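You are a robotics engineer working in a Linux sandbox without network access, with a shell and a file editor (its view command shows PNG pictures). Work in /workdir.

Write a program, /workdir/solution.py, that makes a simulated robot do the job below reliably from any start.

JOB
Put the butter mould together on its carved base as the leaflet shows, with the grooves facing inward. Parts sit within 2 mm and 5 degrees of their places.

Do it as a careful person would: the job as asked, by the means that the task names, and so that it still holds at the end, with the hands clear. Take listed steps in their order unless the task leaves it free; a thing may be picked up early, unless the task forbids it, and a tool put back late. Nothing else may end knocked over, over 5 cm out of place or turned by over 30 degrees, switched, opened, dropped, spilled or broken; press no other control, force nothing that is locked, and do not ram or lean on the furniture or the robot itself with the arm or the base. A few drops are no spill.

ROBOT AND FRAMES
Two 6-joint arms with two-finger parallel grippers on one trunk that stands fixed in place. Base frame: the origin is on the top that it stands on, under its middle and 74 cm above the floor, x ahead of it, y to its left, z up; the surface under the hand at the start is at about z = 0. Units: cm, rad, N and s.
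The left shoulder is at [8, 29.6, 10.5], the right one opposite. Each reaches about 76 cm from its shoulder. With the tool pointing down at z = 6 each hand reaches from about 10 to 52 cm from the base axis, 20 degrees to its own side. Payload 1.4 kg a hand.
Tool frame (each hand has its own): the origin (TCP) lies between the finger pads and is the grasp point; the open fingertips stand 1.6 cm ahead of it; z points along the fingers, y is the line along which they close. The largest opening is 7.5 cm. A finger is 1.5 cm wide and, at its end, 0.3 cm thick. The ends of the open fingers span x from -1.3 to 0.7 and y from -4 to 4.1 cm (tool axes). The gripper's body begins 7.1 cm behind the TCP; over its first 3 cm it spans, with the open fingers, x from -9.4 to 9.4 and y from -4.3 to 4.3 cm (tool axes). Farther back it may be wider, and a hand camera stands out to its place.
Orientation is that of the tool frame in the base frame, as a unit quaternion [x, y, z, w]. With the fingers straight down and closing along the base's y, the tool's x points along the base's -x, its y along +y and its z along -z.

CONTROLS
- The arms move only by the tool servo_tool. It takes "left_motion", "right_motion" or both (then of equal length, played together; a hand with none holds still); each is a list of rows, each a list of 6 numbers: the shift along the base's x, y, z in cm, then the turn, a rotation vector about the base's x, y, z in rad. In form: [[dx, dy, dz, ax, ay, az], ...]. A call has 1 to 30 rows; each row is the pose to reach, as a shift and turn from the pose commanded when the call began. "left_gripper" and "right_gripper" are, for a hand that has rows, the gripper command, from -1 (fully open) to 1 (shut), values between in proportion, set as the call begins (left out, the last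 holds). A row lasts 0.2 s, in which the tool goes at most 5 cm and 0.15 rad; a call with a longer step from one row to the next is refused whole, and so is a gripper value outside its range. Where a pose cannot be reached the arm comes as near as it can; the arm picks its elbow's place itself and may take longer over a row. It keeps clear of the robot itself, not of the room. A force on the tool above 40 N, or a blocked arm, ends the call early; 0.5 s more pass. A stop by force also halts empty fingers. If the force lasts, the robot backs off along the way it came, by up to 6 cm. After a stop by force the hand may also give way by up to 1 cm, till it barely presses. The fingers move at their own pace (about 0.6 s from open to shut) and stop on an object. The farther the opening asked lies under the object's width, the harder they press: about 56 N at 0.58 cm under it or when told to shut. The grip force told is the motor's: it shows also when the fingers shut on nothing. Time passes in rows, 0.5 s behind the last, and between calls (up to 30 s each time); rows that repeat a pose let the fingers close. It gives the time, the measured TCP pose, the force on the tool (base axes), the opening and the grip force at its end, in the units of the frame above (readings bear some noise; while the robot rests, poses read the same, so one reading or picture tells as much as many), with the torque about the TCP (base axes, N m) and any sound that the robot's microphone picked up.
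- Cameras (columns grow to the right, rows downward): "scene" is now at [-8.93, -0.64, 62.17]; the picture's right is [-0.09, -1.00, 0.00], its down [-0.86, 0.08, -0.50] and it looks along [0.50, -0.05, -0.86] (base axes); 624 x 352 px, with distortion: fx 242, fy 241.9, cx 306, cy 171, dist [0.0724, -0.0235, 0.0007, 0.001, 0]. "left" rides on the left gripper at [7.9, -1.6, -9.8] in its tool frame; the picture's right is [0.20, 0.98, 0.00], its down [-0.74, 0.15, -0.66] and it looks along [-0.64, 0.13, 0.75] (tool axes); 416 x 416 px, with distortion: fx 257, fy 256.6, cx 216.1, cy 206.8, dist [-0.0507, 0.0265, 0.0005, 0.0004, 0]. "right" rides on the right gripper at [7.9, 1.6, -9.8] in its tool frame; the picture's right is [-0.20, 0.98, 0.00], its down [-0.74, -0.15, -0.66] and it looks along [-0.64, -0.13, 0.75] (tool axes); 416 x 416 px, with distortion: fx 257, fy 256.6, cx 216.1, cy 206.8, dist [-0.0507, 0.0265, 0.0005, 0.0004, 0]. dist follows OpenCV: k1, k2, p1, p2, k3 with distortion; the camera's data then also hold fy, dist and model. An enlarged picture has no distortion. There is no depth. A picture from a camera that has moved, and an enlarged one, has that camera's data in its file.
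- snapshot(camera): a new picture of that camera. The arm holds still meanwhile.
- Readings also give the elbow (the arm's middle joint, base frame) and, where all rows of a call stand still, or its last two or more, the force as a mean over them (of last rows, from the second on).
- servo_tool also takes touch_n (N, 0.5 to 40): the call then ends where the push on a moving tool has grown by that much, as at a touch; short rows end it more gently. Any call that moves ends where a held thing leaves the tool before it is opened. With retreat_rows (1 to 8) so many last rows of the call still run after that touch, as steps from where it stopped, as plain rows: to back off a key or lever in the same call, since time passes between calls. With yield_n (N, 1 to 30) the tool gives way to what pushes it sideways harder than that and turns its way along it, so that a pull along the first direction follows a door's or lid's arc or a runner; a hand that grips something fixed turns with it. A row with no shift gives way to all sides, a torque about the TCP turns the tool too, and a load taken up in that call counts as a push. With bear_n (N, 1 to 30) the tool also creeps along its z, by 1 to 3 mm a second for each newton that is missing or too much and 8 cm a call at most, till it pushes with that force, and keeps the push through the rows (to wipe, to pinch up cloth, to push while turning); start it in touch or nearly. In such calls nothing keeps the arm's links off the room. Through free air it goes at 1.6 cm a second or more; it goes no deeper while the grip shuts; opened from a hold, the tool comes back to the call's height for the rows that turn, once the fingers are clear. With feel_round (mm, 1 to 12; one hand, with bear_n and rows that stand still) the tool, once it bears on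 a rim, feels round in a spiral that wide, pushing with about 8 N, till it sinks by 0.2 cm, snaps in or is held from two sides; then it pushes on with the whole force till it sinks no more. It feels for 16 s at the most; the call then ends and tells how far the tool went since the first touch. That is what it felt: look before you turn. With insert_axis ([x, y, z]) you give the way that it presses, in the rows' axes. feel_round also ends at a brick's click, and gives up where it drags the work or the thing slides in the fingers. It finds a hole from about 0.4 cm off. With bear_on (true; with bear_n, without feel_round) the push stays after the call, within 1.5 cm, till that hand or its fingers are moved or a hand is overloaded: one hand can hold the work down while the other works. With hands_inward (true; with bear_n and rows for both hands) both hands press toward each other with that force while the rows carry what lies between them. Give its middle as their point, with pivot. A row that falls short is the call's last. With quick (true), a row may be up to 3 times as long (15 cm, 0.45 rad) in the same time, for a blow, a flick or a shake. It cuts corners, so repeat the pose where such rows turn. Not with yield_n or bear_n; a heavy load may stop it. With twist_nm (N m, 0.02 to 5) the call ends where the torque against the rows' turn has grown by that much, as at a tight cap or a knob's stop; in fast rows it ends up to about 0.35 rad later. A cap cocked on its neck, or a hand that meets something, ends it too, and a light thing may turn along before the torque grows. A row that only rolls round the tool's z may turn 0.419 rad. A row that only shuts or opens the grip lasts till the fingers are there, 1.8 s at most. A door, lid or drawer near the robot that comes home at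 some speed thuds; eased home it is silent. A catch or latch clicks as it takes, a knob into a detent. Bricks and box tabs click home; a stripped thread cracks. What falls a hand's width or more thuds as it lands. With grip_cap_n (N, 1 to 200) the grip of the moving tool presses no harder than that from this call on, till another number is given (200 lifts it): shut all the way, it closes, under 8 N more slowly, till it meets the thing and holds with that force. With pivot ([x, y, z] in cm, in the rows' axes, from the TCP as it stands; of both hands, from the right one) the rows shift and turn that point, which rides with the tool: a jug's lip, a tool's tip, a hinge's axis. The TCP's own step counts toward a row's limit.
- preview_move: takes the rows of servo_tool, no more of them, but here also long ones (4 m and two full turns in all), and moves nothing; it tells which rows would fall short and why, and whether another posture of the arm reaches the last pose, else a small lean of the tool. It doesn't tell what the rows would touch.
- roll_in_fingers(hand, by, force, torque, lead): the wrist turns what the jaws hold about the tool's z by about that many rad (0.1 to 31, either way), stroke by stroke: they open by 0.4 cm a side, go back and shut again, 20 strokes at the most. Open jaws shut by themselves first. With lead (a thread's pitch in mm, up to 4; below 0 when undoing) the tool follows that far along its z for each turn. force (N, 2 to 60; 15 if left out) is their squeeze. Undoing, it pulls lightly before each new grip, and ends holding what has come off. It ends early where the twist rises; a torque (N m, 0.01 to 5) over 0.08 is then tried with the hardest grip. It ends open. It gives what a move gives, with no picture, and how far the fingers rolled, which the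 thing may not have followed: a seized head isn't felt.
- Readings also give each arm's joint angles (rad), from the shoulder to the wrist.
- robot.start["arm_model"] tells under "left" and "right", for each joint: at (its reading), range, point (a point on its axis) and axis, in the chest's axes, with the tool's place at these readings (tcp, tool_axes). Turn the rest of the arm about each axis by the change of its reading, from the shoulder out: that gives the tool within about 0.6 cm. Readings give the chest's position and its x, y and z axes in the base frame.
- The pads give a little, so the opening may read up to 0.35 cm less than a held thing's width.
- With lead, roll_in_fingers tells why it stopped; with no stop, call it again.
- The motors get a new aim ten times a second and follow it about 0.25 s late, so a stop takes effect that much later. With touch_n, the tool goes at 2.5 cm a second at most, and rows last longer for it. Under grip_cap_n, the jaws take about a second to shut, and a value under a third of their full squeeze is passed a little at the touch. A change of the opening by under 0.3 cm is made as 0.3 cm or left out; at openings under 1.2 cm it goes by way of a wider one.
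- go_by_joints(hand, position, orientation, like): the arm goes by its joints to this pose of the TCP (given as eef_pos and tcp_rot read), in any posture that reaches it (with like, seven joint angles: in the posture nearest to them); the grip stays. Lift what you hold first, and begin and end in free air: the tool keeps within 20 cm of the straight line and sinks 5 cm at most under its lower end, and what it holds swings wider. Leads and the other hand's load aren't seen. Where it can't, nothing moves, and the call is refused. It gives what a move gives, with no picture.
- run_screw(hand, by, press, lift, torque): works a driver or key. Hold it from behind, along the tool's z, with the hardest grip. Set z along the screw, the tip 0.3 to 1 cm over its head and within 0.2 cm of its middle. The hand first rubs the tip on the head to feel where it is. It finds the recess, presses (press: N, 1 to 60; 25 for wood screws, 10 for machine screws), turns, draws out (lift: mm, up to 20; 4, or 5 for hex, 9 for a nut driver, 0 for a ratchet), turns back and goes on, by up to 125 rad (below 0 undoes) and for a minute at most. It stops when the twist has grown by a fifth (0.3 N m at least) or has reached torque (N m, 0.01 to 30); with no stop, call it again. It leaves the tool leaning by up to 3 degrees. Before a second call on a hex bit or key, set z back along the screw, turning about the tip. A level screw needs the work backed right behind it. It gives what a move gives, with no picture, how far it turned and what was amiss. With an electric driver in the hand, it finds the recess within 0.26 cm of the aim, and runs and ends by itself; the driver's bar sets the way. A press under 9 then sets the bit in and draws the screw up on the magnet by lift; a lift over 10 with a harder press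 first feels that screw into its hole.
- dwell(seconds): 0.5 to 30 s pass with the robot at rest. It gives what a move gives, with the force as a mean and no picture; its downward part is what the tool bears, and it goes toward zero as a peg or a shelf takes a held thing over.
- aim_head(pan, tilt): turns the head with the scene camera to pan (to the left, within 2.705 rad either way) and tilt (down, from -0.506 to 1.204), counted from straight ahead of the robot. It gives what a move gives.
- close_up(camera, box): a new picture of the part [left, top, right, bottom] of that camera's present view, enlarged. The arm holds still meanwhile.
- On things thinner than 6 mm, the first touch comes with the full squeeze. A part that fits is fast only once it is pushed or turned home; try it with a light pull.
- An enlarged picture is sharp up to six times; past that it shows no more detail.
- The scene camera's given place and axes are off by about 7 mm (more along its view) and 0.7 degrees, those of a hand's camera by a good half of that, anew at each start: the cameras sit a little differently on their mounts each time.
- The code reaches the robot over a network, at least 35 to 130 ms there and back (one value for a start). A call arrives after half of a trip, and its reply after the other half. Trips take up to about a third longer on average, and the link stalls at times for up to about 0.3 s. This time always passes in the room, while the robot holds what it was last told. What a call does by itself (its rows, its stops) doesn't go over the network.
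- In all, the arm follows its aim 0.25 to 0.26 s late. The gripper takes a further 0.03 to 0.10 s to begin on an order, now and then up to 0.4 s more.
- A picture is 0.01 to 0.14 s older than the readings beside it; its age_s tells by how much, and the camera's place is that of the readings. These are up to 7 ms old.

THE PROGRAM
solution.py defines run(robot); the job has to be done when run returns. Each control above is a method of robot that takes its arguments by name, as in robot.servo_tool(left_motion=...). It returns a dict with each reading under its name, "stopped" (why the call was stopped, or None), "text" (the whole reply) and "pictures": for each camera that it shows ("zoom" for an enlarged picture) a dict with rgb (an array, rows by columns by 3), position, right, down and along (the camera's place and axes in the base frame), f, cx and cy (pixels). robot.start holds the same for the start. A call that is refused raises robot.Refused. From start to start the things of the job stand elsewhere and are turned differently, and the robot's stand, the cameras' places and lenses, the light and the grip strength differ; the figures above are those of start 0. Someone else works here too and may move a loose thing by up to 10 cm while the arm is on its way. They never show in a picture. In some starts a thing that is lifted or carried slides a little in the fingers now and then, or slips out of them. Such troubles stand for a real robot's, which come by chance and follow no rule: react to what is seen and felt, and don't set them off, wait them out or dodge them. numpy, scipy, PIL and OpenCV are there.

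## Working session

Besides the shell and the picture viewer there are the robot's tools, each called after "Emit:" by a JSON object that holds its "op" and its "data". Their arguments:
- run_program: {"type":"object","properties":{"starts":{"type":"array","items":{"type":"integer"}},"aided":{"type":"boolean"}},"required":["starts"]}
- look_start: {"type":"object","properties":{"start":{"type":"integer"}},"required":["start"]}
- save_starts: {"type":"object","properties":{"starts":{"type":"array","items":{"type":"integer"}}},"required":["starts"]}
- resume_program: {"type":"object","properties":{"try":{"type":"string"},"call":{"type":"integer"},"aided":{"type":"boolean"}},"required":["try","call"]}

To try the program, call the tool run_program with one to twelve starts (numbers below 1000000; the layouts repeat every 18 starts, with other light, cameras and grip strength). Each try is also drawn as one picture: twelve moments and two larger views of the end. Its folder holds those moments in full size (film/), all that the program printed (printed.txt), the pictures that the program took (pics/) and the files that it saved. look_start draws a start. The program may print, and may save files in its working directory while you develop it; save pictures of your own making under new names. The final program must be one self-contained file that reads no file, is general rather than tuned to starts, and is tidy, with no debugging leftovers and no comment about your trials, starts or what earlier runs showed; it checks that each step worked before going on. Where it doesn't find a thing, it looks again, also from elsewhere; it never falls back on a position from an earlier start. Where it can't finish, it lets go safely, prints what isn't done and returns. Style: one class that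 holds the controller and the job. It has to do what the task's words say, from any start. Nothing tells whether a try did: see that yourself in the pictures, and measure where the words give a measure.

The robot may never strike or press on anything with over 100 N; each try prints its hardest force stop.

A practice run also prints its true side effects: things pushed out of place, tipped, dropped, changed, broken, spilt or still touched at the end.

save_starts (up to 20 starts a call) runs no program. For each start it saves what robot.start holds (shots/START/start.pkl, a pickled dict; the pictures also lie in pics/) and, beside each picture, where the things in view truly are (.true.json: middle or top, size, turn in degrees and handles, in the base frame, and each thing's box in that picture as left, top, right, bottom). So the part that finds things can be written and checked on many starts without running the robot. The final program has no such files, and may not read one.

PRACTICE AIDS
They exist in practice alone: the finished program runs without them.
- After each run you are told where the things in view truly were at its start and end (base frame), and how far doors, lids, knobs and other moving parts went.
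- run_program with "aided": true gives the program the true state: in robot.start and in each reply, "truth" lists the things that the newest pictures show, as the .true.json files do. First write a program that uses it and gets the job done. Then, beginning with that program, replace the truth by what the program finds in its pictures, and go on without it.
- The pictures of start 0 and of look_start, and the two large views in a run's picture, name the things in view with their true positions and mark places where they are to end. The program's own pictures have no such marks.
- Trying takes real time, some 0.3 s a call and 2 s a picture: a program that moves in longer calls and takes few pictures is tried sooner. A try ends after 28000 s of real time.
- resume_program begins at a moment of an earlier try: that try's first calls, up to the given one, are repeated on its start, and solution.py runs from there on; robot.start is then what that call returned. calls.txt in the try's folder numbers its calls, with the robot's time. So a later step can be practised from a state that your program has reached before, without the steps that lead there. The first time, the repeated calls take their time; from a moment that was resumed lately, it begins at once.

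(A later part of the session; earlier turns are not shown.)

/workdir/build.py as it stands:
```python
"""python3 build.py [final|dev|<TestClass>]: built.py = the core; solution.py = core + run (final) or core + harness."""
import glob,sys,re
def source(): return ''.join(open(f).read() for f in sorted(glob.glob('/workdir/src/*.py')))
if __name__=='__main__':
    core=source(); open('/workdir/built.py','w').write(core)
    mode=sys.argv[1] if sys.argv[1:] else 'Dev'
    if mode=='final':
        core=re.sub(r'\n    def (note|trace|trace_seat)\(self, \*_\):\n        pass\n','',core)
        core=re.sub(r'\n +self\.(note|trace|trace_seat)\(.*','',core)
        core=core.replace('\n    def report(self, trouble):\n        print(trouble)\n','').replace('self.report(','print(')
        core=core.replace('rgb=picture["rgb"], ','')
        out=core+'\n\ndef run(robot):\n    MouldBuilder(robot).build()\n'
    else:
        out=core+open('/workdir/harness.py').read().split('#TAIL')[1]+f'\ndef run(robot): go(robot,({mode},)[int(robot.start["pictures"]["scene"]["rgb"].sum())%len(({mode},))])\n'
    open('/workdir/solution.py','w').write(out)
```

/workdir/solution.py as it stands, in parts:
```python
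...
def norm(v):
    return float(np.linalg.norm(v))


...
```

View /workdir/runs/038_start410/film.png

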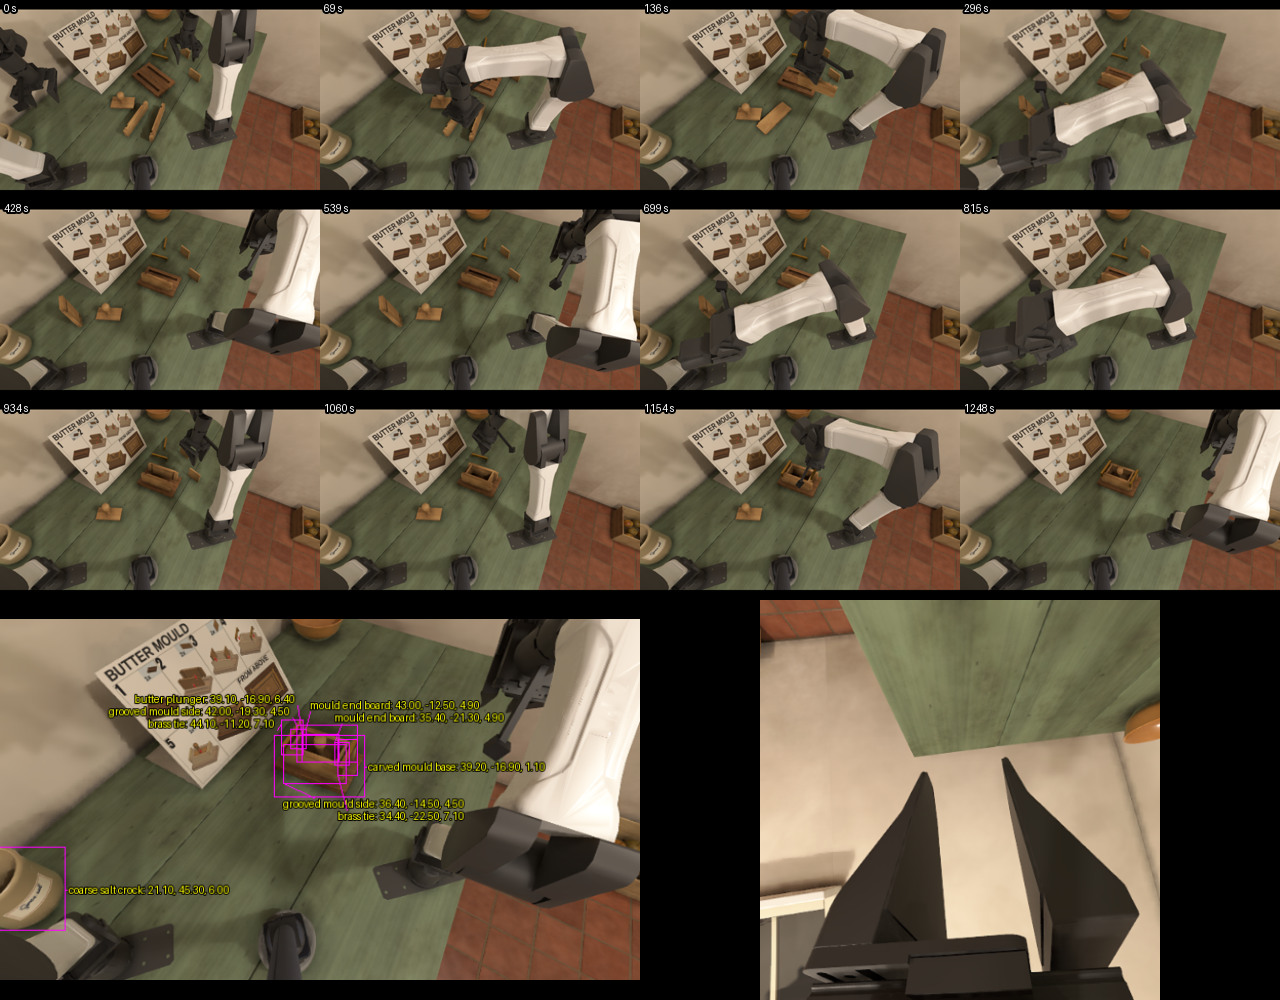

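View /workdir/runs/038_start404/film.png

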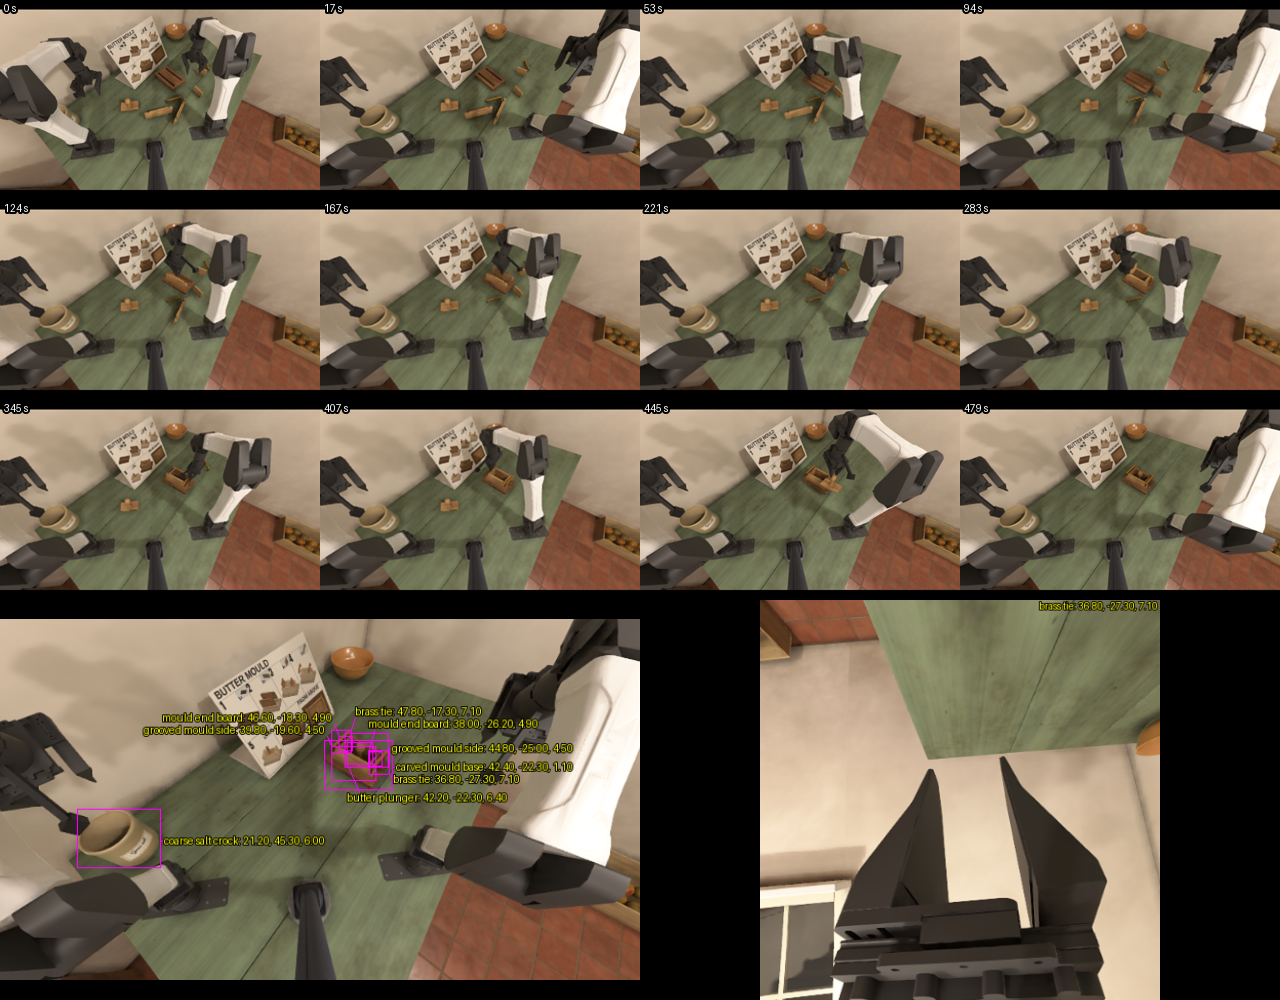

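```bash
cd /workdir && cat > tmp/ends.py <<'E'
"""ends.py: reads the pasted 'truly, at the end' lines from stdin and measures the parts against their places"""
import sys,re,numpy as np
want={'grooved mould side':(0,3.7,4.5),'mould end board':(5.8,0,4.9),'brass tie':(7.4,0,7.1),'butter plunger':(0,0,6.4)}
for line in sys.stdin:
    if not line.strip(): continue
    tag,rest=line.split(':',1)
    items=[(n.strip(),np.array(eval(p)),float(t)) for n,p,t in re.findall(r'([a-z ]+) middle (\[.*?\]), turned (-?[\d.]+)',rest)]
    b=[i for i in items if 'base' in i[0]][0]
    c,s=np.cos(np.radians(b[2])),np.sin(np.radians(b[2]))
    worst,wa,ok=(0,''),0,True
    for n,p,t in items:
        if n not in want: continue
        d=p-b[1]; l=np.array([c*d[0]+s*d[1],-s*d[0]+c*d[1],p[2]])
        e=np.linalg.norm(np.abs(l)-want[n]); worst=max(worst,(round(e,2),n))
        a=(t-b[2]+90)%180-90; wa=max(wa,abs(a))
        if 'side' in n: ok&=abs((t-b[2]-(0 if l[1]<0 else 180)+180)%360-180)<6
    print(tag,'worst',worst,'angle',wa,'grooves in',ok)
E
python3 tmp/ends.py <<'E'
400: carved mould base middle [30.3, -27.0, 1.1], turned 49.0 degrees; grooved mould side middle [27.5, -24.5, 4.5], turned -131.0 degrees; mould end board middle [26.5, -31.4, 4.9], turned -131.0 degrees; brass tie middle [35.2, -21.4, 7.1], turned 49.0 degrees; grooved mould side middle [33.1, -29.4, 4.5], turned 49.0 degrees; mould end board middle [34.1, -22.6, 4.9], turned -131.0 degrees; brass tie middle [25.5, -32.6, 7.1], turned -131.0 degrees; butter plunger middle [30.3, -27.0, 6.4], turned 49.0 degrees
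401: carved mould base middle [42.4, -12.8, 1.1], turned -20.0 degrees; grooved mould side middle [43.6, -9.4, 4.5], turned 160.0 degrees; mould end board middle [37.0, -10.9, 4.9], turned -20.0 degrees; brass tie middle [49.4, -15.4, 7.1], turned 161.0 degrees; grooved mould side middle [41.2, -16.3, 4.5], turned -20.0 degrees; mould end board middle [47.9, -14.8, 4.9], turned -20.0 degrees; brass tie middle [35.4, -10.4, 7.1], turned -19.0 degrees; butter plunger middle [42.4, -12.9, 6.4], turned -19.0 degrees
402: carved mould base middle [25.4, -9.6, 1.1], turned -140.0 degrees; grooved mould side middle [27.7, -12.4, 4.5], turned 40.0 degrees; mould end board middle [20.9, -13.3, 4.9], turned 40.0 degrees; brass tie middle [19.6, -14.4, 7.1], turned -140.0 degrees; grooved mould side middle [23.0, -6.8, 4.5], turned -140.0 degrees; mould end board middle [29.8, -5.9, 4.9], turned -140.0 degrees; brass tie middle [31.0, -4.9, 7.1], turned -140.0 degrees; butter plunger middle [25.4, -9.7, 6.4], turned -140.0 degrees
403: carved mould base middle [44.3, 22.7, 1.1], turned -38.0 degrees; grooved mould side middle [42.0, 19.9, 4.5], turned -38.0 degrees; mould end board middle [48.9, 19.2, 4.9], turned 142.0 degrees; brass tie middle [38.5, 27.4, 7.1], turned -38.0 degrees; grooved mould side middle [46.6, 25.7, 4.5], turned 142.0 degrees; mould end board middle [39.8, 26.4, 4.9], turned -38.0 degrees; brass tie middle [50.1, 18.2, 7.1], turned -38.0 degrees; butter plunger middle [44.2, 22.8, 6.4], turned 141.0 degrees
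404: carved mould base middle [42.4, -22.3, 1.1], turned 43.0 degrees; grooved mould side middle [44.8, -25.0, 4.5], turned 43.0 degrees; mould end board middle [38.0, -26.2, 4.9], turned -137.0 degrees; brass tie middle [36.8, -27.3, 7.1], turned -138.0 degrees; grooved mould side middle [39.8, -19.6, 4.5], turned -137.0 degrees; mould end board middle [46.6, -18.3, 4.9], turned -137.0 degrees; brass tie middle [47.8, -17.3, 7.1], turned 43.0 degrees; butter plunger middle [42.2, -22.3, 6.4], turned 42.0 degrees
405: carved mould base middle [36.8, -3.8, 1.1], turned 146.0 degrees; grooved mould side middle [34.7, -6.9, 4.5], turned -34.0 degrees; mould end board middle [41.6, -7.1, 4.9], turned -34.0 degrees; brass tie middle [30.7, 0.4, 7.1], turned 146.0 degrees; grooved mould side middle [38.9, -0.8, 4.5], turned 146.0 degrees; mould end board middle [32.0, -0.6, 4.9], turned 146.0 degrees; brass tie middle [42.9, -8.0, 7.1], turned 146.0 degrees; butter plunger middle [36.7, -3.8, 6.4], turned 146.0 degrees
406: carved mould base middle [31.8, -18.2, 1.1], turned -116.0 degrees; grooved mould side middle [28.5, -16.6, 4.5], turned -116.0 degrees; mould end board middle [34.4, -13.0, 4.9], turned -116.0 degrees; brass tie middle [28.6, -24.8, 7.1], turned 64.0 degrees; grooved mould side middle [35.1, -19.8, 4.5], turned 64.0 degrees; mould end board middle [29.2, -23.4, 4.9], turned -116.0 degrees; brass tie middle [35.2, -11.6, 7.1], turned -116.0 degrees; butter plunger middle [31.9, -18.1, 6.4], turned 64.0 degrees
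407: carved mould base middle [39.1, -14.5, 1.1], turned -78.0 degrees; grooved mould side middle [35.5, -15.2, 4.5], turned -78.0 degrees; mould end board middle [40.3, -20.2, 4.9], turned -78.0 degrees; brass tie middle [37.6, -7.2, 7.1], turned -78.0 degrees; grooved mould side middle [42.7, -13.7, 4.5], turned 102.0 degrees; mould end board middle [38.0, -8.8, 4.9], turned -78.0 degrees; brass tie middle [40.6, -21.8, 7.1], turned -78.0 degrees; butter plunger middle [39.1, -14.4, 6.4], turned 102.0 degrees
408: carved mould base middle [43.6, 18.5, 1.1], turned 121.0 degrees; grooved mould side middle [40.4, 16.7, 4.5], turned -59.0 degrees; mould end board middle [46.6, 13.6, 4.9], turned -59.0 degrees; brass tie middle [47.4, 12.2, 7.1], turned 121.0 degrees; grooved mould side middle [46.8, 20.5, 4.5], turned 121.0 degrees; mould end board middle [40.6, 23.6, 4.9], turned -59.0 degrees; brass tie middle [39.8, 24.9, 7.1], turned 121.0 degrees; butter plunger middle [43.6, 18.6, 6.4], turned 121.0 degrees
409: carved mould base middle [36.4, -24.2, 1.1], turned -176.0 degrees; grooved mould side middle [36.1, -20.5, 4.5], turned -176.0 degrees; mould end board middle [42.2, -23.8, 4.9], turned 4.0 degrees; brass tie middle [28.9, -24.7, 7.1], turned 3.0 degrees; grooved mould side middle [36.6, -27.9, 4.5], turned 4.0 degrees; mould end board middle [30.6, -24.5, 4.9], turned 3.0 degrees; brass tie middle [43.7, -23.7, 7.1], turned -176.0 degrees; butter plunger middle [36.4, -24.1, 6.4], turned 3.0 degrees
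410: carved mould base middle [39.2, -16.9, 1.1], turned -130.0 degrees; grooved mould side middle [36.4, -14.5, 4.5], turned -130.0 degrees; mould end board middle [35.4, -21.3, 4.9], turned -130.0 degrees; brass tie middle [44.1, -11.2, 7.1], turned -131.0 degrees; grooved mould side middle [42.0, -19.3, 4.5], turned 50.0 degrees; mould end board middle [43.0, -12.5, 4.9], turned -130.0 degrees; brass tie middle [34.4, -22.5, 7.1], turned 50.0 degrees; butter plunger middle [39.1, -16.9, 6.4], turned -130.0 degrees
411: carved mould base middle [37.8, -15.7, 1.1], turned 150.0 degrees; grooved mould side middle [35.9, -18.8, 4.5], turned -30.0 degrees; mould end board middle [42.8, -18.6, 4.9], turned -30.0 degrees; brass tie middle [44.1, -19.4, 7.1], turned 150.0 degrees; grooved mould side middle [39.6, -12.5, 4.5], turned 150.0 degrees; mould end board middle [32.8, -12.7, 4.9], turned -30.0 degrees; brass tie middle [31.4, -11.9, 7.1], turned -30.0 degrees; butter plunger middle [37.7, -15.7, 6.4], turned -30.0 degrees
E
sed -n 1,5p runs/038_start410/calls.txt | cut -c1-200; grep -n -i "stop" runs/038_start410/calls.txt | cut -c1-220 | head -20; sed -n 500,625p solution.py; sed -n 905,990p solution.py
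```

```text
400 worst (np.float64(0.07), 'grooved mould side') angle 0 grooves in True
401 worst (np.float64(0.14), 'brass tie') angle 1.0 grooves in True
402 worst (np.float64(0.14), 'brass tie') angle 0 grooves in True
403 worst (np.float64(0.15), 'mould end board') angle 1.0 grooves in True
404 worst (np.float64(0.2), 'butter plunger') angle 1.0 grooves in True
405 worst (np.float64(0.1), 'butter plunger') angle 0 grooves in True
406 worst (np.float64(0.16), 'brass tie') angle 0 grooves in True
407 worst (np.float64(0.11), 'mould end board') angle 0 grooves in True
408 worst (np.float64(0.13), 'mould end board') angle 0 grooves in True
409 worst (np.float64(0.12), 'brass tie') angle 1.0 grooves in True
410 worst (np.float64(0.15), 'brass tie') angle 1.0 grooves in True
411 worst (np.float64(0.12), 'grooved mould side') angle 0 grooves in True
1 2.7 s servo_tool
2 6.0 s servo_tool
3 8.6 s servo_tool
4 11.3 s servo_tool
5 12.8 s aim_head
OFFSETS = [(0, 0, 0), (2, 0, 0), (0, 0, 26.4), (24.5, 0, 6), (7.4, 0, 0), (0, 0, 0)]
FLANGE = pose((16.63, 0, -4.4), [[0, 0, 1], [0, 1, 0], [-1, 0, 0]])
SWEEP = np.array([40, 40, 35, 20, 18, 9])
FULL_OPENING = 7.5
TIP = np.array([0.1, 0, 1.3])
FINGER = np.array([(-4.55, 0.11, -3.5), (-0.59, -0.09, 1.2), (0.76, -0.09, 1.2),
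                   (0.76, 0.2, 1.2), (0.75, 0.67, -1.41), (0.8, 1.7, -4.0)])
FOOT = shape([(-5, 3.3, -10.3, 10.3, -10.5, -9), (-5, 5, -5, 5, -10.5, 4)])
LIMBS = {1: shape([(-4, 4, -4.5, 4.5, -3, 31)]),
         2: shape([(-4, 8, -4, 4, -4, 9.5), (6, 26, -3.2, 3.2, 2.8, 9.2)]),
         3: shape([(-3.5, 11, -3.7, 3.7, -3.5, 8)]),
         6: shape([(-7.6, -1.2, -3.2, 3.2, -19, -10), (-9.4, 0.8, -4.3, 4.3, -10, -5.6),
                   (0, 10.2, -3.3, 3.3, -12.4, -9.2)])}
PAWS = shape([(-5, 0.8, -5.5, 5.5, -5.6, 1.4)])


def chain(root, angles):
    """The frames of an arm's six links and of its tool, for any number of postures."""
    frames, frame = [], root
    for axis, offset, angle in zip(AXES, OFFSETS, np.moveaxis(np.asarray(angles, float), -1, 0)):
        joint = np.tile(pose(offset), angle.shape + (1, 1))
        a, b = (axis + 1) % 3, (axis + 2) % 3
        joint[..., a, a] = joint[..., b, b] = np.cos(angle)
        joint[..., b, a], joint[..., a, b] = np.sin(angle), -np.sin(angle)
        frame = frame @ joint
        frames.append(frame)
    return np.stack(frames + [frame @ FLANGE], -3)


def posture(root, tools):
    """The joint angles that bring the tool to the poses; NaN where the arm is too short."""
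    wrist = inverse(root) @ tools @ inverse(FLANGE)
    x, y, z = np.moveaxis(wrist[..., :3, 3], -1, 0)
    yaw = np.arctan2(y, x)
    cos, sin = np.cos(yaw)[..., None], np.sin(yaw)[..., None]
    outward = cos * wrist[..., 0, :3] + sin * wrist[..., 1, :3]
    sideways = cos * wrist[..., 1, :3] - sin * wrist[..., 0, :3]
    pitch = np.arctan2(-wrist[..., 2, 0], outward[..., 0])
    reach, rise = np.hypot(x, y) - 2 - 7.4 * np.cos(pitch), z + 7.4 * np.sin(pitch)
    span = np.hypot(reach, rise)
    with np.errstate(invalid="ignore"):
        upper = np.arctan2(rise, reach) + np.arccos((26.4 ** 2 + span ** 2 - 24.5 ** 2 - 6 ** 2) / (52.8 * span))
    fore = np.arctan2(6, 24.5) - np.arctan2(rise - 26.4 * np.sin(upper), reach - 26.4 * np.cos(upper))
    return np.stack([yaw, np.pi / 2 - upper, fore + upper - np.pi / 2, pitch - fore,
                     np.arcsin(np.clip(sideways[..., 0], -1, 1)),
                     np.arctan2(-sideways[..., 2], sideways[..., 1])], -1)


def leeway(angles):
    """How far the postures stay from the joints' limits and from a stretched elbow."""
    free = np.minimum(angles - LOW, HIGH - angles).min(-1)
    return np.nan_to_num(np.minimum(free, (angles[..., 2] + 1.2) / 2), nan=-1.0)


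def balls(solid, margin):
    """Spheres (x, y, z, radius) that fill the solid's boxes and mark their corners."""
    out = []
    for box in solid.boxes:
        radius = (box[1] - box[0]).min() / 2
        counts = np.ceil((box[1] - box[0]) / max(2 * radius, 1.5) + 0.5).astype(int)
        lines = [np.unique(np.linspace(a + radius, b - radius, n).round(3)) for a, b, n in zip(*box, counts)]
        out += [(*centre, radius + margin) for centre in itertools.product(*lines)]
        out += [(*corner, margin / 2) for corner in corners(box)]
    return np.array(out)


def finger_balls(opening):
    levels = [(TIP[2], -0.65, 0.3, 0.02), (0.5, -1.2, 0.42, 0.1), (-0.4, -2, 0.55, 0.2), (-1.4, -2.8, 0.75, 0.3),
              (-2.7, -3.9, 1.25, 0.4), (-4, -5, 1.8, 0.5), (-5.6, -9.3, 2.3, 0.5)]
    out = []
    for (z, back, thickness, margin), side in itertools.product(levels, (1, -1)):
        for x in np.linspace(back, 0.8, min(5, int(2.5 - back))):
            out.append((x, side * (opening / 2 + thickness), z, margin))
            if z > -2:
                out.append((x, side * opening / 2, z, min(margin, 0.15)))
    return np.array(out)


LIMB_BALLS = {index: balls(solid, 1.0) for index, solid in LIMBS.items()}


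def hand_balls(opening):
    return np.r_[LIMB_BALLS[6], finger_balls(opening)]


def box_distance(points, boxes):
    beyond = np.maximum(boxes[..., 0, :] - points, points - boxes[..., 1, :])
    return np.sqrt((np.maximum(beyond, 0) ** 2).sum(-1)) + np.minimum(beyond.max(-1), 0)


def clearance(frames, spheres, things, floor=-np.inf):
    """For each frame, the free distance (up to 5 cm) between the spheres that it carries and the things."""
    points = spheres[:, :3] @ frames[:, :3, :3].transpose(0, 2, 1) + frames[:, None, :3, 3]
    radii = spheres[:, 3]
    least = np.minimum((points[..., 2] - radii).min(1) - floor, 5.0)
    middle = spheres[:, :3].mean(0)
    extent = (np.linalg.norm(spheres[:, :3] - middle, axis=1) + radii).max()
    middles = frames[:, :3, :3] @ middle + frames[:, :3, 3]
    for thing in things:
        into = inverse(thing.pose)
        near = np.flatnonzero(box_distance(carry(into, middles), thing.shape.bounds) - extent < least)
        if len(near):
            local = carry(into, points[near])
            free = box_distance(local, thing.shape.bounds) - radii
            rows, columns = np.nonzero(free < least[near, None])
            free[rows, columns] = box_distance(local[rows, columns, None], thing.shape.boxes).min(1) - radii[columns]
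            least[near] = np.minimum(least[near], free.min(1))
    return least


def own_room(angles, spheres):
    """How far the hand's spheres keep from its own upper arm, and the wrist from the shoulder's axis."""
    frames = chain(np.eye(4), angles)
    free = clearance(inverse(frames[:, 1]) @ frames[:, 6], spheres, [Record(pose=np.eye(4), shape=LIMBS[1])])
    return np.minimum(free + 0.5, (inverse(frames[:, 0]) @ frames[:, 4])[:, 0, 3] - 3)


# ---------------------------------------------------------------- the room

CELL = 0.5
MAP_CORNER = np.array([-30.0, -90.0])
MAP_SIZE = (300, 360)
POLE = [block(np.eye(4), (-5, 4.5, -4.8, 4.8, 0, 9)),
        block(pose((0, 0, 5), turn(Y * -0.3)), (-3.5, 3.5, -3.5, 3.5, 0, 70))]


         "tie": [pose((7.4, 0, 5.8)), pose((-7.4, 0, 5.8))],
         "plunger": [pose((0, 0, 2.2))]}
DEPTHS = {"base": 1.5, "side": 0.8, "board": 5.4, "tie": 1.4, "plunger": 5.4}
CLEAN_FIT = {"side": 0.72, "board": 0.72, "tie": 0.88, "plunger": 0.62}
TIPPED = {"side": Y * 90 * DEG, "board": X * 90 * DEG, "tie": X * 90 * DEG, "plunger": X * 101 * DEG}
TWISTS = (0, 20, -20, 40, -40, 55, -55)


def opening_for(width):
    return np.minimum(width + np.where(width < 5, SPARE, 1.15), FULL_OPENING)


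def sunk(frames, thin, half):
    """The tool poses, shifted across a flat part till the fingertips are all but level with its far face."""
    tips = finger_balls(0)
    tips = tips[tips[:, 2] > 0]
    down = np.sign(frames[:, :3, 2] @ thin + 1e-6)[:, None] * thin
    return np.array([pose(way * (half - 0.05 - (carry(frame, tips[:, :3]) @ way + tips[:, 3]).max())) @ frame
                     for frame, way in zip(frames, down)])


def grips_of(kind):
    """Tool poses in the part's frame, from all round each hold (closing axis, width, pads' place, cost)."""
    tools, widths, costs = [], [], []
    part = Record(pose=np.eye(4), shape=SHAPES[kind])
    pad = np.array([(x, 0, z, 1) for x in np.linspace(-0.55, 0.7, 6) for z in TIP[2] - np.arange(0.05, 1.2, 0.1)])
    size = part.shape.bounds[1] - part.shape.bounds[0]
    for closing, width, place, cost in HOLDS[kind]:
        ways = [turn(closing * a * DEG) @ (Y if closing[2] else Z) for a in np.arange(0, 360, 7.5)]
        frames = np.array([pose(place, np.c_[np.cross(y, z), y, z]) @ pose(-PAD)
                           for z in ways for y in (closing, -closing)])
        if size.min() < 2 and not closing[size.argmin()]:
            frames = sunk(frames, np.eye(3)[size.argmin()], size.min() / 2)
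        spheres = hand_balls(opening_for(width))
        touching = (box_distance((pad @ frames.transpose(0, 2, 1))[..., None, :3], part.shape.boxes).min(2) < 0).mean(1)
        usable = (clearance(frames, spheres, [part]) > 0) & (touching > (0.27 if cost < 2 else 0.15))
        tools += list(frames[usable])
        widths += [width] * usable.sum()
        costs += list(cost + 0.5 * (1 - touching[usable]))
    tools = np.array(tools)
    return Record(tools=tools, pads=(tools @ pose(PAD))[:, :3, 3], widths=np.array(widths), costs=np.array(costs))


GRIPS = {kind: grips_of(kind) for kind in HOLDS}


def present_grip(part):
    return Record(tools=inverse(part.in_hand)[None], widths=np.array([part.width]), costs=np.zeros(1))


def backed_off(tools, distance):
    """The tool poses, drawn back and up in the plane of the fingers."""
    closing = tools[..., :3, 1]
    out = tools.copy()
    out[..., :3, 3] += distance * unit(Z - tools[..., :3, 2] - closing[..., 2:] * closing)
    return out


def alike(kind, frame):
    """The poses in which a part looks the same."""
    return [frame] if kind in ("base", "side") else [frame, frame @ HALF_TURN]


def nearest(kind, seat, frame):
    return min(alike(kind, seat), key=lambda same: norm(gap(frame, same)[3:]))


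def misfit(kind, frame, seat):
    """How far a part is seen from the seat, where 1 is the limit. Heights are seen less exactly than places."""
    middle = pose(SHAPES[kind].bounds.mean(0))
    error = gap(frame @ middle, nearest(kind, seat, frame) @ middle)
    return max(abs(error[0]) / 0.2, abs(error[1]) / 0.3, abs(error[2]) / 0.5, norm(error[3:]) / (5 * DEG))


# ---------------------------------------------------------------- the controller and the job

COUNTS = {"base": 1, "plunger": 1, "side": 2, "board": 2, "tie": 2}
FOLDED = np.array([0, -0.5, 0, 1.45, 0, 0])
PARKED = 0.6
STRETCHED = -0.6
HEADROOM = 8.5
REGRIP = 7.0
ROUNDS = 30
FIRST_DOUBT = np.diag(np.repeat([1.2, 0.02, 0.03], [3, 3, 6]) ** 2)
SHAKE = np.array([0.012, 0.012, -0.012, 0.02, -0.02, 0.02])
```

```bash
cd /workdir && ls runs/038_start404/pics | grep -v json | head -50 | tr '\n' ' '; echo; cat harness.py | head -120
```

```text
000_left.png 000_right.png 000_scene.png 008_scene.png 010_scene.png 012_scene.png 013_scene.png 014_zoom.png 015_zoom.png 016_zoom.png 017_zoom.png 018_zoom.png 024_scene.png 025_right.png 028_right.png 041_right.png 047_scene.png 048_right.png 051_right.png 062_scene.png 063_right.png 064_zoom.png 067_scene.png 068_zoom.png 069_zoom.png 070_zoom.png 071_zoom.png 072_zoom.png 075_scene.png 076_right.png 077_zoom.png 081_right.png 082_zoom.png 084_right.png 085_zoom.png 089_right.png 090_zoom.png 093_right.png 094_zoom.png 099_scene.png 100_right.png 103_right.png 113_scene.png 114_right.png 115_zoom.png 119_right.png 120_zoom.png 122_right.png 123_zoom.png 127_right.png 
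"""Development wrapper: logs calls, draws overlays."""
import sys
sys.path.insert(0,'/workdir')
from built import *
#TAIL
import pickle,time,traceback
np.set_printoptions(precision=2,suppress=True,linewidth=170)
def draw_marks(marks,scale):
    im=cv2.resize(marks.view.rgb,None,fx=scale,fy=scale,interpolation=cv2.INTER_CUBIC)
    for p,o,me in zip(marks.pixels,marks.open,marks.met):
        c=(90,90,255) if not o else (0,255,0) if me else (255,0,0)
        cv2.circle(im,tuple(np.round(((p+.5)*scale-.5)*8).astype(int)),8,c,-1,cv2.LINE_AA,3)
    return im
class Log:
    def __init__(s,r): s.r=r; s.start=r.start; s.Refused=r.Refused; s.log=[('start',{},r.start)]
    def __getattr__(s,n):
        def f(**kw):
            x=getattr(s.r,n)(**kw); s.log.append((n,kw,x)); return x
        return f
def fmt(g): return '['+' '.join(f'{v*10:.1f}' for v in g[:3])+' | '+' '.join(f'{np.degrees(v):.2f}' for v in g[3:])+']'
class Dev(MouldBuilder):
    out=None; count=0; folder='.'
    def say(s,*a):
        if s.out is None: s.out=open(s.folder+'/dev.txt','w')
        n=s.robot.i-1 if hasattr(type(s.robot),'replay') else len(s.robot.log)-1
        print(n,f"{s.readings['time']:.0f}s",*a,file=s.out,flush=True)
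    def note(s,arm,result,rough):
        s.count+=1
        hand=result.links[0]
        txt=f"  look{s.count} {arm.name[0]} sw={rough:.2f} hand{fmt(gap(hand.child.pose,hand.expected))} st={hand.strain:.1f} "
        txt+=' '.join(f"{p.kind}:{support(result,[p])[0]},{support(result,[p])[1]:.2f}" for p in s.parts if support(result,[p])[0]>10)
        if arm.load is not None: txt+=' load'+fmt(gap(inverse(hand.child.pose)@arm.load.pose@pose(carry(inverse(arm.load.in_hand),PAD)),arm.load.in_hand@pose(carry(inverse(arm.load.in_hand),PAD))))
        s.say(txt)
        ims=[draw_marks(m,2 if m.view.size[0]==416 else 832/352*.6) for m in result.found]
        if ims:
            h=max(i.shape[0] for i in ims)
            cv2.imwrite(f'{s.folder}/look{s.count:03d}.jpg',np.hstack([np.pad(i,((0,h-i.shape[0]),(0,0),(0,0))) for i in ims])[...,::-1])
    def look(s,arm,subject,*a,**k):
        if not hasattr(s,'snaps'): s.snaps={}
        n=s.robot.i-1 if hasattr(type(s.robot),'replay') else len(s.robot.log)-1
        w=s.head.wide; head=Record(**{**vars(s.head),'wide':None}); head.wide=Record(carrier=head,mount=w.mount,size=w.size,focal=w.focal,centre=w.centre,lens=w.lens)
        s.snaps[s.count+1]=pickle.dumps((n,s.parts,s.arms,head,s.room,arm,subject,a,{k:v for k,v in s.readings.items() if k!='pictures'}))
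        return super().look(arm,subject,*a,**k)
    def trace(s,what,arm,goal):
        g=gap(s.tool(arm),goal)
        if arm.load is not None:
            g=gap(arm.load.pose,goal@arm.load.in_hand); R=s.base().pose[:3,:3]; g=np.r_[g[:3]@R,g[3:]@R]
        s.say(what,fmt(g),'F',s.readings[arm.name+'_force'],'w',s.width(arm))
    def trace_seat(s,part,seen,share):
        m=pose(part.shape.bounds.mean(0)); s.say('seat',part.kind,seen,f'{share:.2f}',fmt(gap(part.rest@m,nearest(part.kind,part.seat,part.rest)@m)))
    def plan(s,part,seats,arms,margin,direct=True):
        o=super().plan(part,seats,arms,margin,direct)
        if o.cost==np.inf: s.say('plan',part.kind,'none'); return o
        s.say(f"plan {part.kind} at {part.pose[:2,3]} n={len(seats)} {o.arm.name} cost {o.cost:.1f} slant {np.degrees(np.arccos(np.clip(-o.grip[2,2],-1,1))):.0f} twist {np.degrees(gap(o.tool,part.pose@o.grip)[5]):.0f} pad {carry(o.grip,PAD)} ->",'seat' if o.seat is not None else 'rest',o.goal[:3,3])
        return o
    def report(s,t):
        s.say('TROUBLE',t); print(len(s.robot.log)-1,t)
    def survey(s):
        try: super().survey()
        finally: s.say('survey:',' '.join(f"{p.kind}({middle_of(p)[0]:.1f},{middle_of(p)[1]:.1f},{middle_of(p)[2]:.1f})"+('S' if p.seat is not None else '' if p.pose[2,2]>.99 else f'T{np.degrees(np.arccos(p.pose[2,2])):.0f}') for p in s.parts))
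class Drop(Dev):
    """Lets each kind of part fall once, soon after it is taken."""
    kinds=('side','board','tie','plunger'); top=7
    def take(s,part,seats):
        arm=super().take(part,seats)
        if not hasattr(s,'dropped'): s.dropped=set(); s.luck=np.random.default_rng(int(s.robot.start['pictures']['scene']['rgb'].sum()))
        if part.kind in s.kinds and part.kind not in s.dropped and (s.luck.random()<.5 or len(s.free_seats(part.kind))==1):
            s.dropped.add(part.kind)
            h=s.luck.uniform(1,s.top); step=np.r_[s.luck.normal(0,1,2),0,s.luck.normal(0,.15,3)]
            try: s.lift(arm,h); s.glide(arm,nudge(s.tool(arm),step))
            except RuntimeError: pass
            s.say('TEST drop',part.kind,round(h+2,1)); s.set_opening(arm,part.width+1); s.lift(arm,4); s.set_opening(arm,0)
        return arm
class Fall(Dev):
    """Lets the first part of each kind fall from about 10 cm, a little way toward the base."""
    kinds=('side','board','tie','plunger')
    def take(s,part,seats):
        arm=super().take(part,seats)
        if not hasattr(s,'dropped'): s.dropped=set(); s.luck=np.random.default_rng(int(s.robot.start['pictures']['scene']['rgb'].sum()))
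        if part.kind in s.kinds and part.kind not in s.dropped:
            s.dropped.add(part.kind)
            h=s.luck.uniform(6,10); way=unit((s.base().pose[:3,3]-part.pose[:3,3])*(1,1,0))*s.luck.uniform(0,6)
            try: s.lift(arm,h); s.glide(arm,nudge(s.tool(arm),np.r_[way,s.luck.normal(0,.1,3)]))
            except RuntimeError:
                if arm.load is None: raise
            s.say('TEST drop',part.kind,round(h+2,1)); s.set_opening(arm,part.width+1); s.lift(arm,3); s.set_opening(arm,0)
        return arm
    def report(s,t):
        super().report(t); s.same=getattr(s,'same',0)+1 if 'cannot find' in str(t) or 'no way' in str(t) else 0
        if s.same>=3: raise KeyError('stuck')
class FallTie(Fall):
    kinds=('tie',)
class Shift(Dev):
    """Spoils the beliefs: as if parts or the base had been moved, and as if loads had slid."""
    def dice(s):
        if not hasattr(s,'luck'): s.luck=np.random.default_rng(int(s.robot.start['pictures']['scene']['rgb'].sum())); s.done=set()
        return s.luck
    def once(s,key,p):
        r=s.dice().random()<p and key not in s.done
        if r: s.done.add(key)
        return r
    def move(s,part):
        d=turn(Z*s.luck.uniform(0,7))@X*s.luck.uniform(1,9); m=pose(d)@swing(middle_of(part),Z*s.luck.normal(0,.2)*(s.luck.random()<.5))
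        s.say('TEST move',part.kind,d)
        part.pose=part.rest=m@part.pose
        if part.kind=='base':
            for p in s.parts:
                if p.on_base: p.pose=part.pose@p.rest
    def take(s,part,seats):
        if not part.on_base and s.once('m'+part.kind,.4): s.move(part)
        arm=super().take(part,seats)
        if part.kind!='base' and s.once('s'+part.kind,.6):
            step=(s.luck.normal(0,.3),0,s.luck.normal(0,.3)); a=s.luck.normal(0,.15)
            s.say('TEST slide',part.kind,np.array(step),round(np.degrees(a)))
            part.in_hand=pose(step)@swing(PAD,Y*a)@part.in_hand
        return arm
    def insert(s,arm,seat,goal):
        if s.once('b'+arm.load.kind,.3): s.move(s.base())
        return super().insert(arm,seat,goal)
class Undo(Dev):
```

```bash
cd /workdir && python3 - <<'E'
import cv2,numpy as np
ims=[]
for n in ('013','024','047','062','067','075'):
    im=cv2.imread(f'runs/038_start404/pics/{n}_scene.png')[60:240,230:470]
    im=cv2.resize(im,None,fx=2,fy=2,interpolation=cv2.INTER_CUBIC); cv2.putText(im,n,(5,25),0,.8,(255,255,255),2); ims.append(im)
cv2.imwrite('tmp/v404.png',np.vstack([np.hstack(ims[:3]),np.hstack(ims[3:])]))
E
sed -n 20,76p runs/038_start404/calls.txt | awk '{printf "%s:%s %s | ",$1,$2,$4}'
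```

```text
20:35.2 snapshot | 21:35.3 snapshot | 22:36.2 servo_tool | 23:40.1 servo_tool | 24:40.1 snapshot | 25:41.5 servo_tool | 26:42.9 servo_tool | 27:46.9 servo_tool | 28:48.5 servo_tool | 29:49.9 servo_tool | 30:51.4 servo_tool | 31:52.8 servo_tool | 32:54.3 servo_tool | 33:55.9 servo_tool | 34:56.0 snapshot | 35:62.5 servo_tool | 36:63.5 servo_tool | 37:67.8 servo_tool | 38:67.9 snapshot | 39:68.0 snapshot | 40:69.5 servo_tool | 41:72.1 servo_tool | 42:72.2 snapshot | 43:73.5 servo_tool | 44:74.9 servo_tool | 45:78.9 servo_tool | 46:79.9 servo_tool | 47:81.3 servo_tool | 48:84.5 servo_tool | 49:88.6 servo_tool | 50:88.7 snapshot | 51:88.8 snapshot | 52:88.9 close_up | 53:93.8 servo_tool | 54:93.9 snapshot | 55:94.0 close_up | 56:94.1 close_up | 57:94.2 close_up | 58:94.3 close_up | 59:94.4 close_up | 60:99.7 servo_tool | 61:99.8 snapshot | 62:99.9 snapshot | 63:100.0 close_up | 64:103.2 servo_tool | 65:107.2 servo_tool | 66:107.2 snapshot | 67:107.4 close_up | 68:111.5 servo_tool | 69:111.6 snapshot | 70:111.7 close_up | 71:116.9 servo_tool | 72:117.9 servo_tool | 73:118.0 snapshot | 74:118.1 close_up | 75:119.7 servo_tool | 76:121.3 servo_tool | 
```

View /workdir/tmp/v404.png

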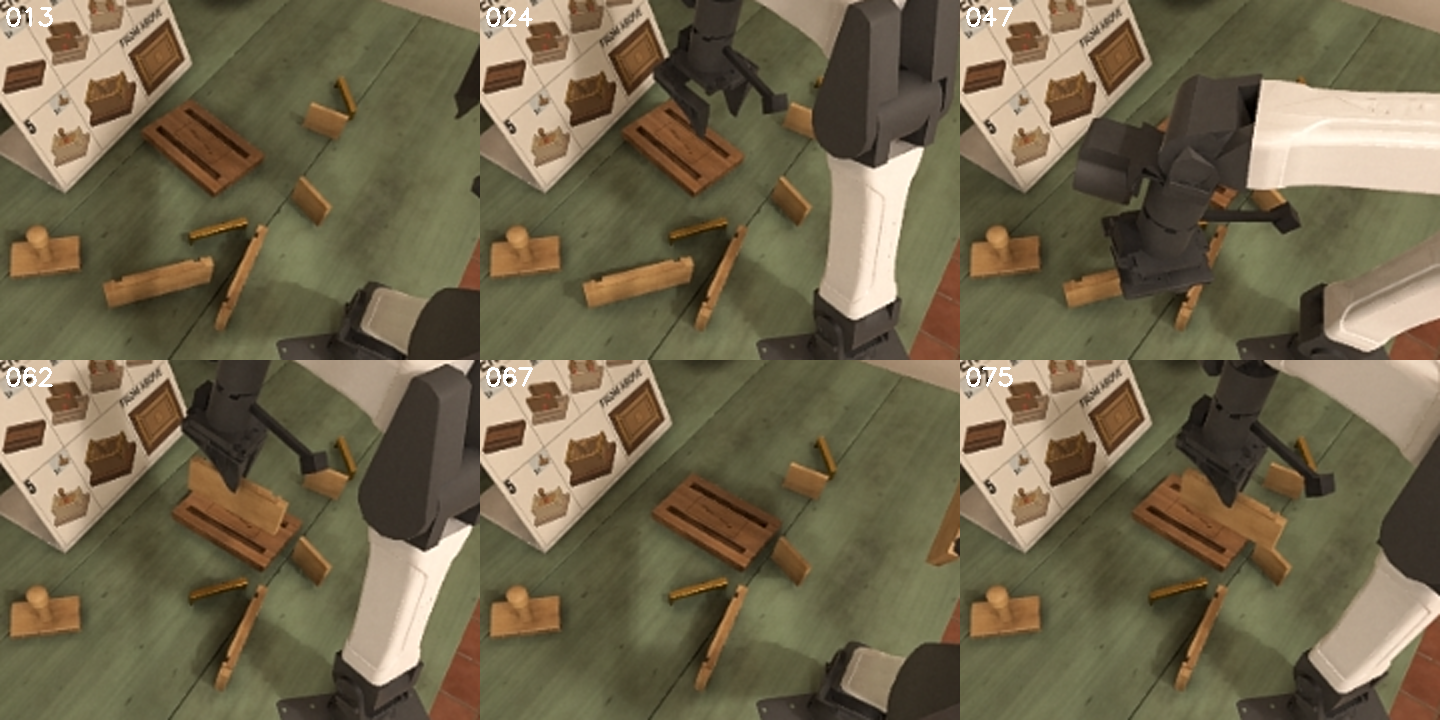

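```bash
cd /workdir && cp -r src tmp/src_v4 && python3 build.py Dev && tail -30 harness.py
```

```text
    def identify(s,views):
        super().identify(views); s.hide=getattr(s,'hide',0)+1
        if s.hide<=5: s.forget(s.named('board')[-1])
class Chaos(Dev):
    """Raises made-up troubles wherever real ones can arise."""
    left=11
    def maybe(s,p,what):
        if not hasattr(s,'luck'): s.luck=np.random.default_rng(int(s.robot.start['pictures']['scene']['rgb'].sum()))
        if s.luck.random()<p and s.left>0:
            s.left-=1; raise RuntimeError('T '+what+' in '+'/'.join(f.name for f in traceback.extract_stack()[-5:-2]))
    def report(s,t):
        s.say('TROUBLE',t)
        if not str(t).startswith('T '): print(len(s.robot.log)-1,t)
    def watch(s): super().watch(); s.maybe(.06,'watch')
    def look(s,arm,*a,**k):
        try: s.maybe(.05,'look')
        except RuntimeError: arm.lost=True; raise
        return super().look(arm,*a,**k)
    def drive(s,arm,goal,pace=3.5):
        try: s.maybe(.025,'drive')
        except RuntimeError:
            super().drive(arm,(posture(arm.home,arm.aim)+goal)/2,pace); arm.stopped='test'; raise
        return super().drive(arm,goal,pace)
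    def aims(s,arm,tools): s.maybe(.025,'aims'); return super().aims(arm,tools)
def go(robot,cls=Dev,job='build'):
    r=Log(robot); b=cls(r); t=time.time(); c=time.process_time()
    try: getattr(b,job)()
    except Exception: b.say(traceback.format_exc()); print(traceback.format_exc()[-400:])
    print('calls',len(r.log),'real',round(time.time()-t),'cpu',round(time.process_time()-c),'seated',sum(p.seat is not None for p in b.parts))
    pickle.dump(r.log,open('log.pkl','wb')); pickle.dump(getattr(b,'snaps',{}),open('snaps.pkl','wb'))
```

Emit:
{"op": "run_program", "data": {"starts": [410,402,401]}}

```text
start 410: the program ran to its end; ended at 516 s after 316 calls; force stops 0; side effects: none; picture: runs/039_start410/film.png
truly, at the start (base frame, cm): carved mould base middle [41.4, -13.8, 1.1], turned -150.0 degrees; grooved mould side middle [16.5, -9.5, 3.1], turned -34.0 degrees; mould end board middle [37.1, -34.8, 2.7], turned -65.0 degrees; brass tie middle [56.2, -21.5, 1.3], turned -38.0 degrees; grooved mould side middle [20.4, -1.4, 3.1], turned -45.0 degrees; mould end board middle [54.9, -36.6, 2.7], turned -69.0 degrees; brass tie middle [67.2, -28.6, 1.3], turned 66.0 degrees; butter plunger middle [31.2, 3.4, 4.2], turned -108.0 degrees; coarse salt crock middle [21.2, 45.3, 6.0], turned -30.0 degrees; butter mould leaflet middle [60.7, 4.7, 13.3], turned -46.0 degrees
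truly, at the end (base frame, cm): carved mould base middle [39.1, -17.0, 1.1], turned -130.0 degrees; grooved mould side middle [41.9, -19.4, 4.5], turned 50.0 degrees; mould end board middle [35.3, -21.4, 4.9], turned -130.0 degrees; brass tie middle [34.3, -22.6, 7.1], turned -130.0 degrees; grooved mould side middle [36.2, -14.6, 4.5], turned -130.0 degrees; mould end board middle [42.8, -12.5, 4.9], turned -130.0 degrees; brass tie middle [43.8, -11.3, 7.1], turned 50.0 degrees; butter plunger middle [39.0, -17.0, 6.4], turned -130.0 degrees; coarse salt crock middle [21.2, 45.3, 6.0], turned -30.0 degrees
The butter mould is put together.
calls 317 real 508 cpu 36 seated 7

start 402: the program ran to its end; ended at 478 s after 305 calls; force stops 0; side effects: none; picture: runs/039_start402/film.png
truly, at the start (base frame, cm): carved mould base middle [25.4, -9.6, 1.1], turned -140.0 degrees; grooved mould side middle [3.7, -14.1, 3.1], turned -36.0 degrees; mould end board middle [35.4, -31.5, 2.7], turned -53.0 degrees; brass tie middle [46.8, -22.2, 1.3], turned 16.0 degrees; grooved mould side middle [10.7, 4.5, 3.1], turned -73.0 degrees; mould end board middle [35.3, -38.9, 2.7], turned -22.0 degrees; brass tie middle [16.2, -24.6, 1.3], turned 110.0 degrees; butter plunger middle [21.6, 23.5, 4.2], turned -43.0 degrees; coarse salt crock middle [10.6, 48.8, 6.0], turned -30.0 degrees; butter mould leaflet middle [51.6, 8.1, 13.3], turned -44.0 degrees
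truly, at the end (base frame, cm): carved mould base middle [25.4, -9.6, 1.1], turned -140.0 degrees; grooved mould side middle [27.8, -12.4, 4.5], turned 40.0 degrees; mould end board middle [20.9, -13.3, 4.9], turned 40.0 degrees; brass tie middle [19.6, -14.4, 7.1], turned 40.0 degrees; grooved mould side middle [23.0, -6.7, 4.5], turned -140.0 degrees; mould end board middle [29.9, -5.8, 4.9], turned -140.0 degrees; brass tie middle [31.1, -4.8, 7.1], turned 40.0 degrees; butter plunger middle [25.4, -9.7, 6.4], turned -140.0 degrees; coarse salt crock middle [10.6, 48.8, 6.0], turned -30.0 degrees
The butter mould is put together.
calls 306 real 492 cpu 39 seated 7

start 401: the program ran to its end; ended at 568 s after 358 calls; force stops 0; side effects: none; picture: runs/039_start401/film.png
truly, at the start (base frame, cm): carved mould base middle [42.4, -12.8, 1.1], turned -20.0 degrees; grooved mould side middle [13.2, -16.9, 3.1], turned -70.0 degrees; mould end board middle [51.2, -31.3, 2.7], turned -72.0 degrees; brass tie middle [68.9, -29.4, 1.3], turned 23.0 degrees; grooved mould side middle [25.7, 7.0, 3.1], turned -38.0 degrees; mould end board middle [57.8, -36.3, 2.7], turned -56.0 degrees; brass tie middle [28.8, -21.5, 1.3], turned 35.0 degrees; butter plunger middle [38.9, 21.7, 4.2], turned 83.0 degrees; coarse salt crock middle [21.2, 45.3, 6.0], turned -30.0 degrees; butter mould leaflet middle [62.0, 3.6, 13.3], turned -45.0 degrees
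truly, at the end (base frame, cm): carved mould base middle [42.4, -12.8, 1.1], turned -20.0 degrees; grooved mould side middle [43.6, -9.3, 4.5], turned 160.0 degrees; mould end board middle [36.8, -10.8, 4.9], turned -20.0 degrees; brass tie middle [49.3, -15.3, 7.1], turned 160.0 degrees; grooved mould side middle [41.1, -16.3, 4.5], turned -20.0 degrees; mould end board middle [47.8, -14.8, 4.9], turned -20.0 degrees; brass tie middle [35.4, -10.4, 7.1], turned 160.0 degrees; butter plunger middle [42.4, -12.9, 6.4], turned -20.0 degrees; coarse salt crock middle [21.2, 45.3, 6.0], turned -30.0 degrees
67 the side slipped out of the fingers
The butter mould is put together.
calls 359 real 546 cpu 37 seated 7
```

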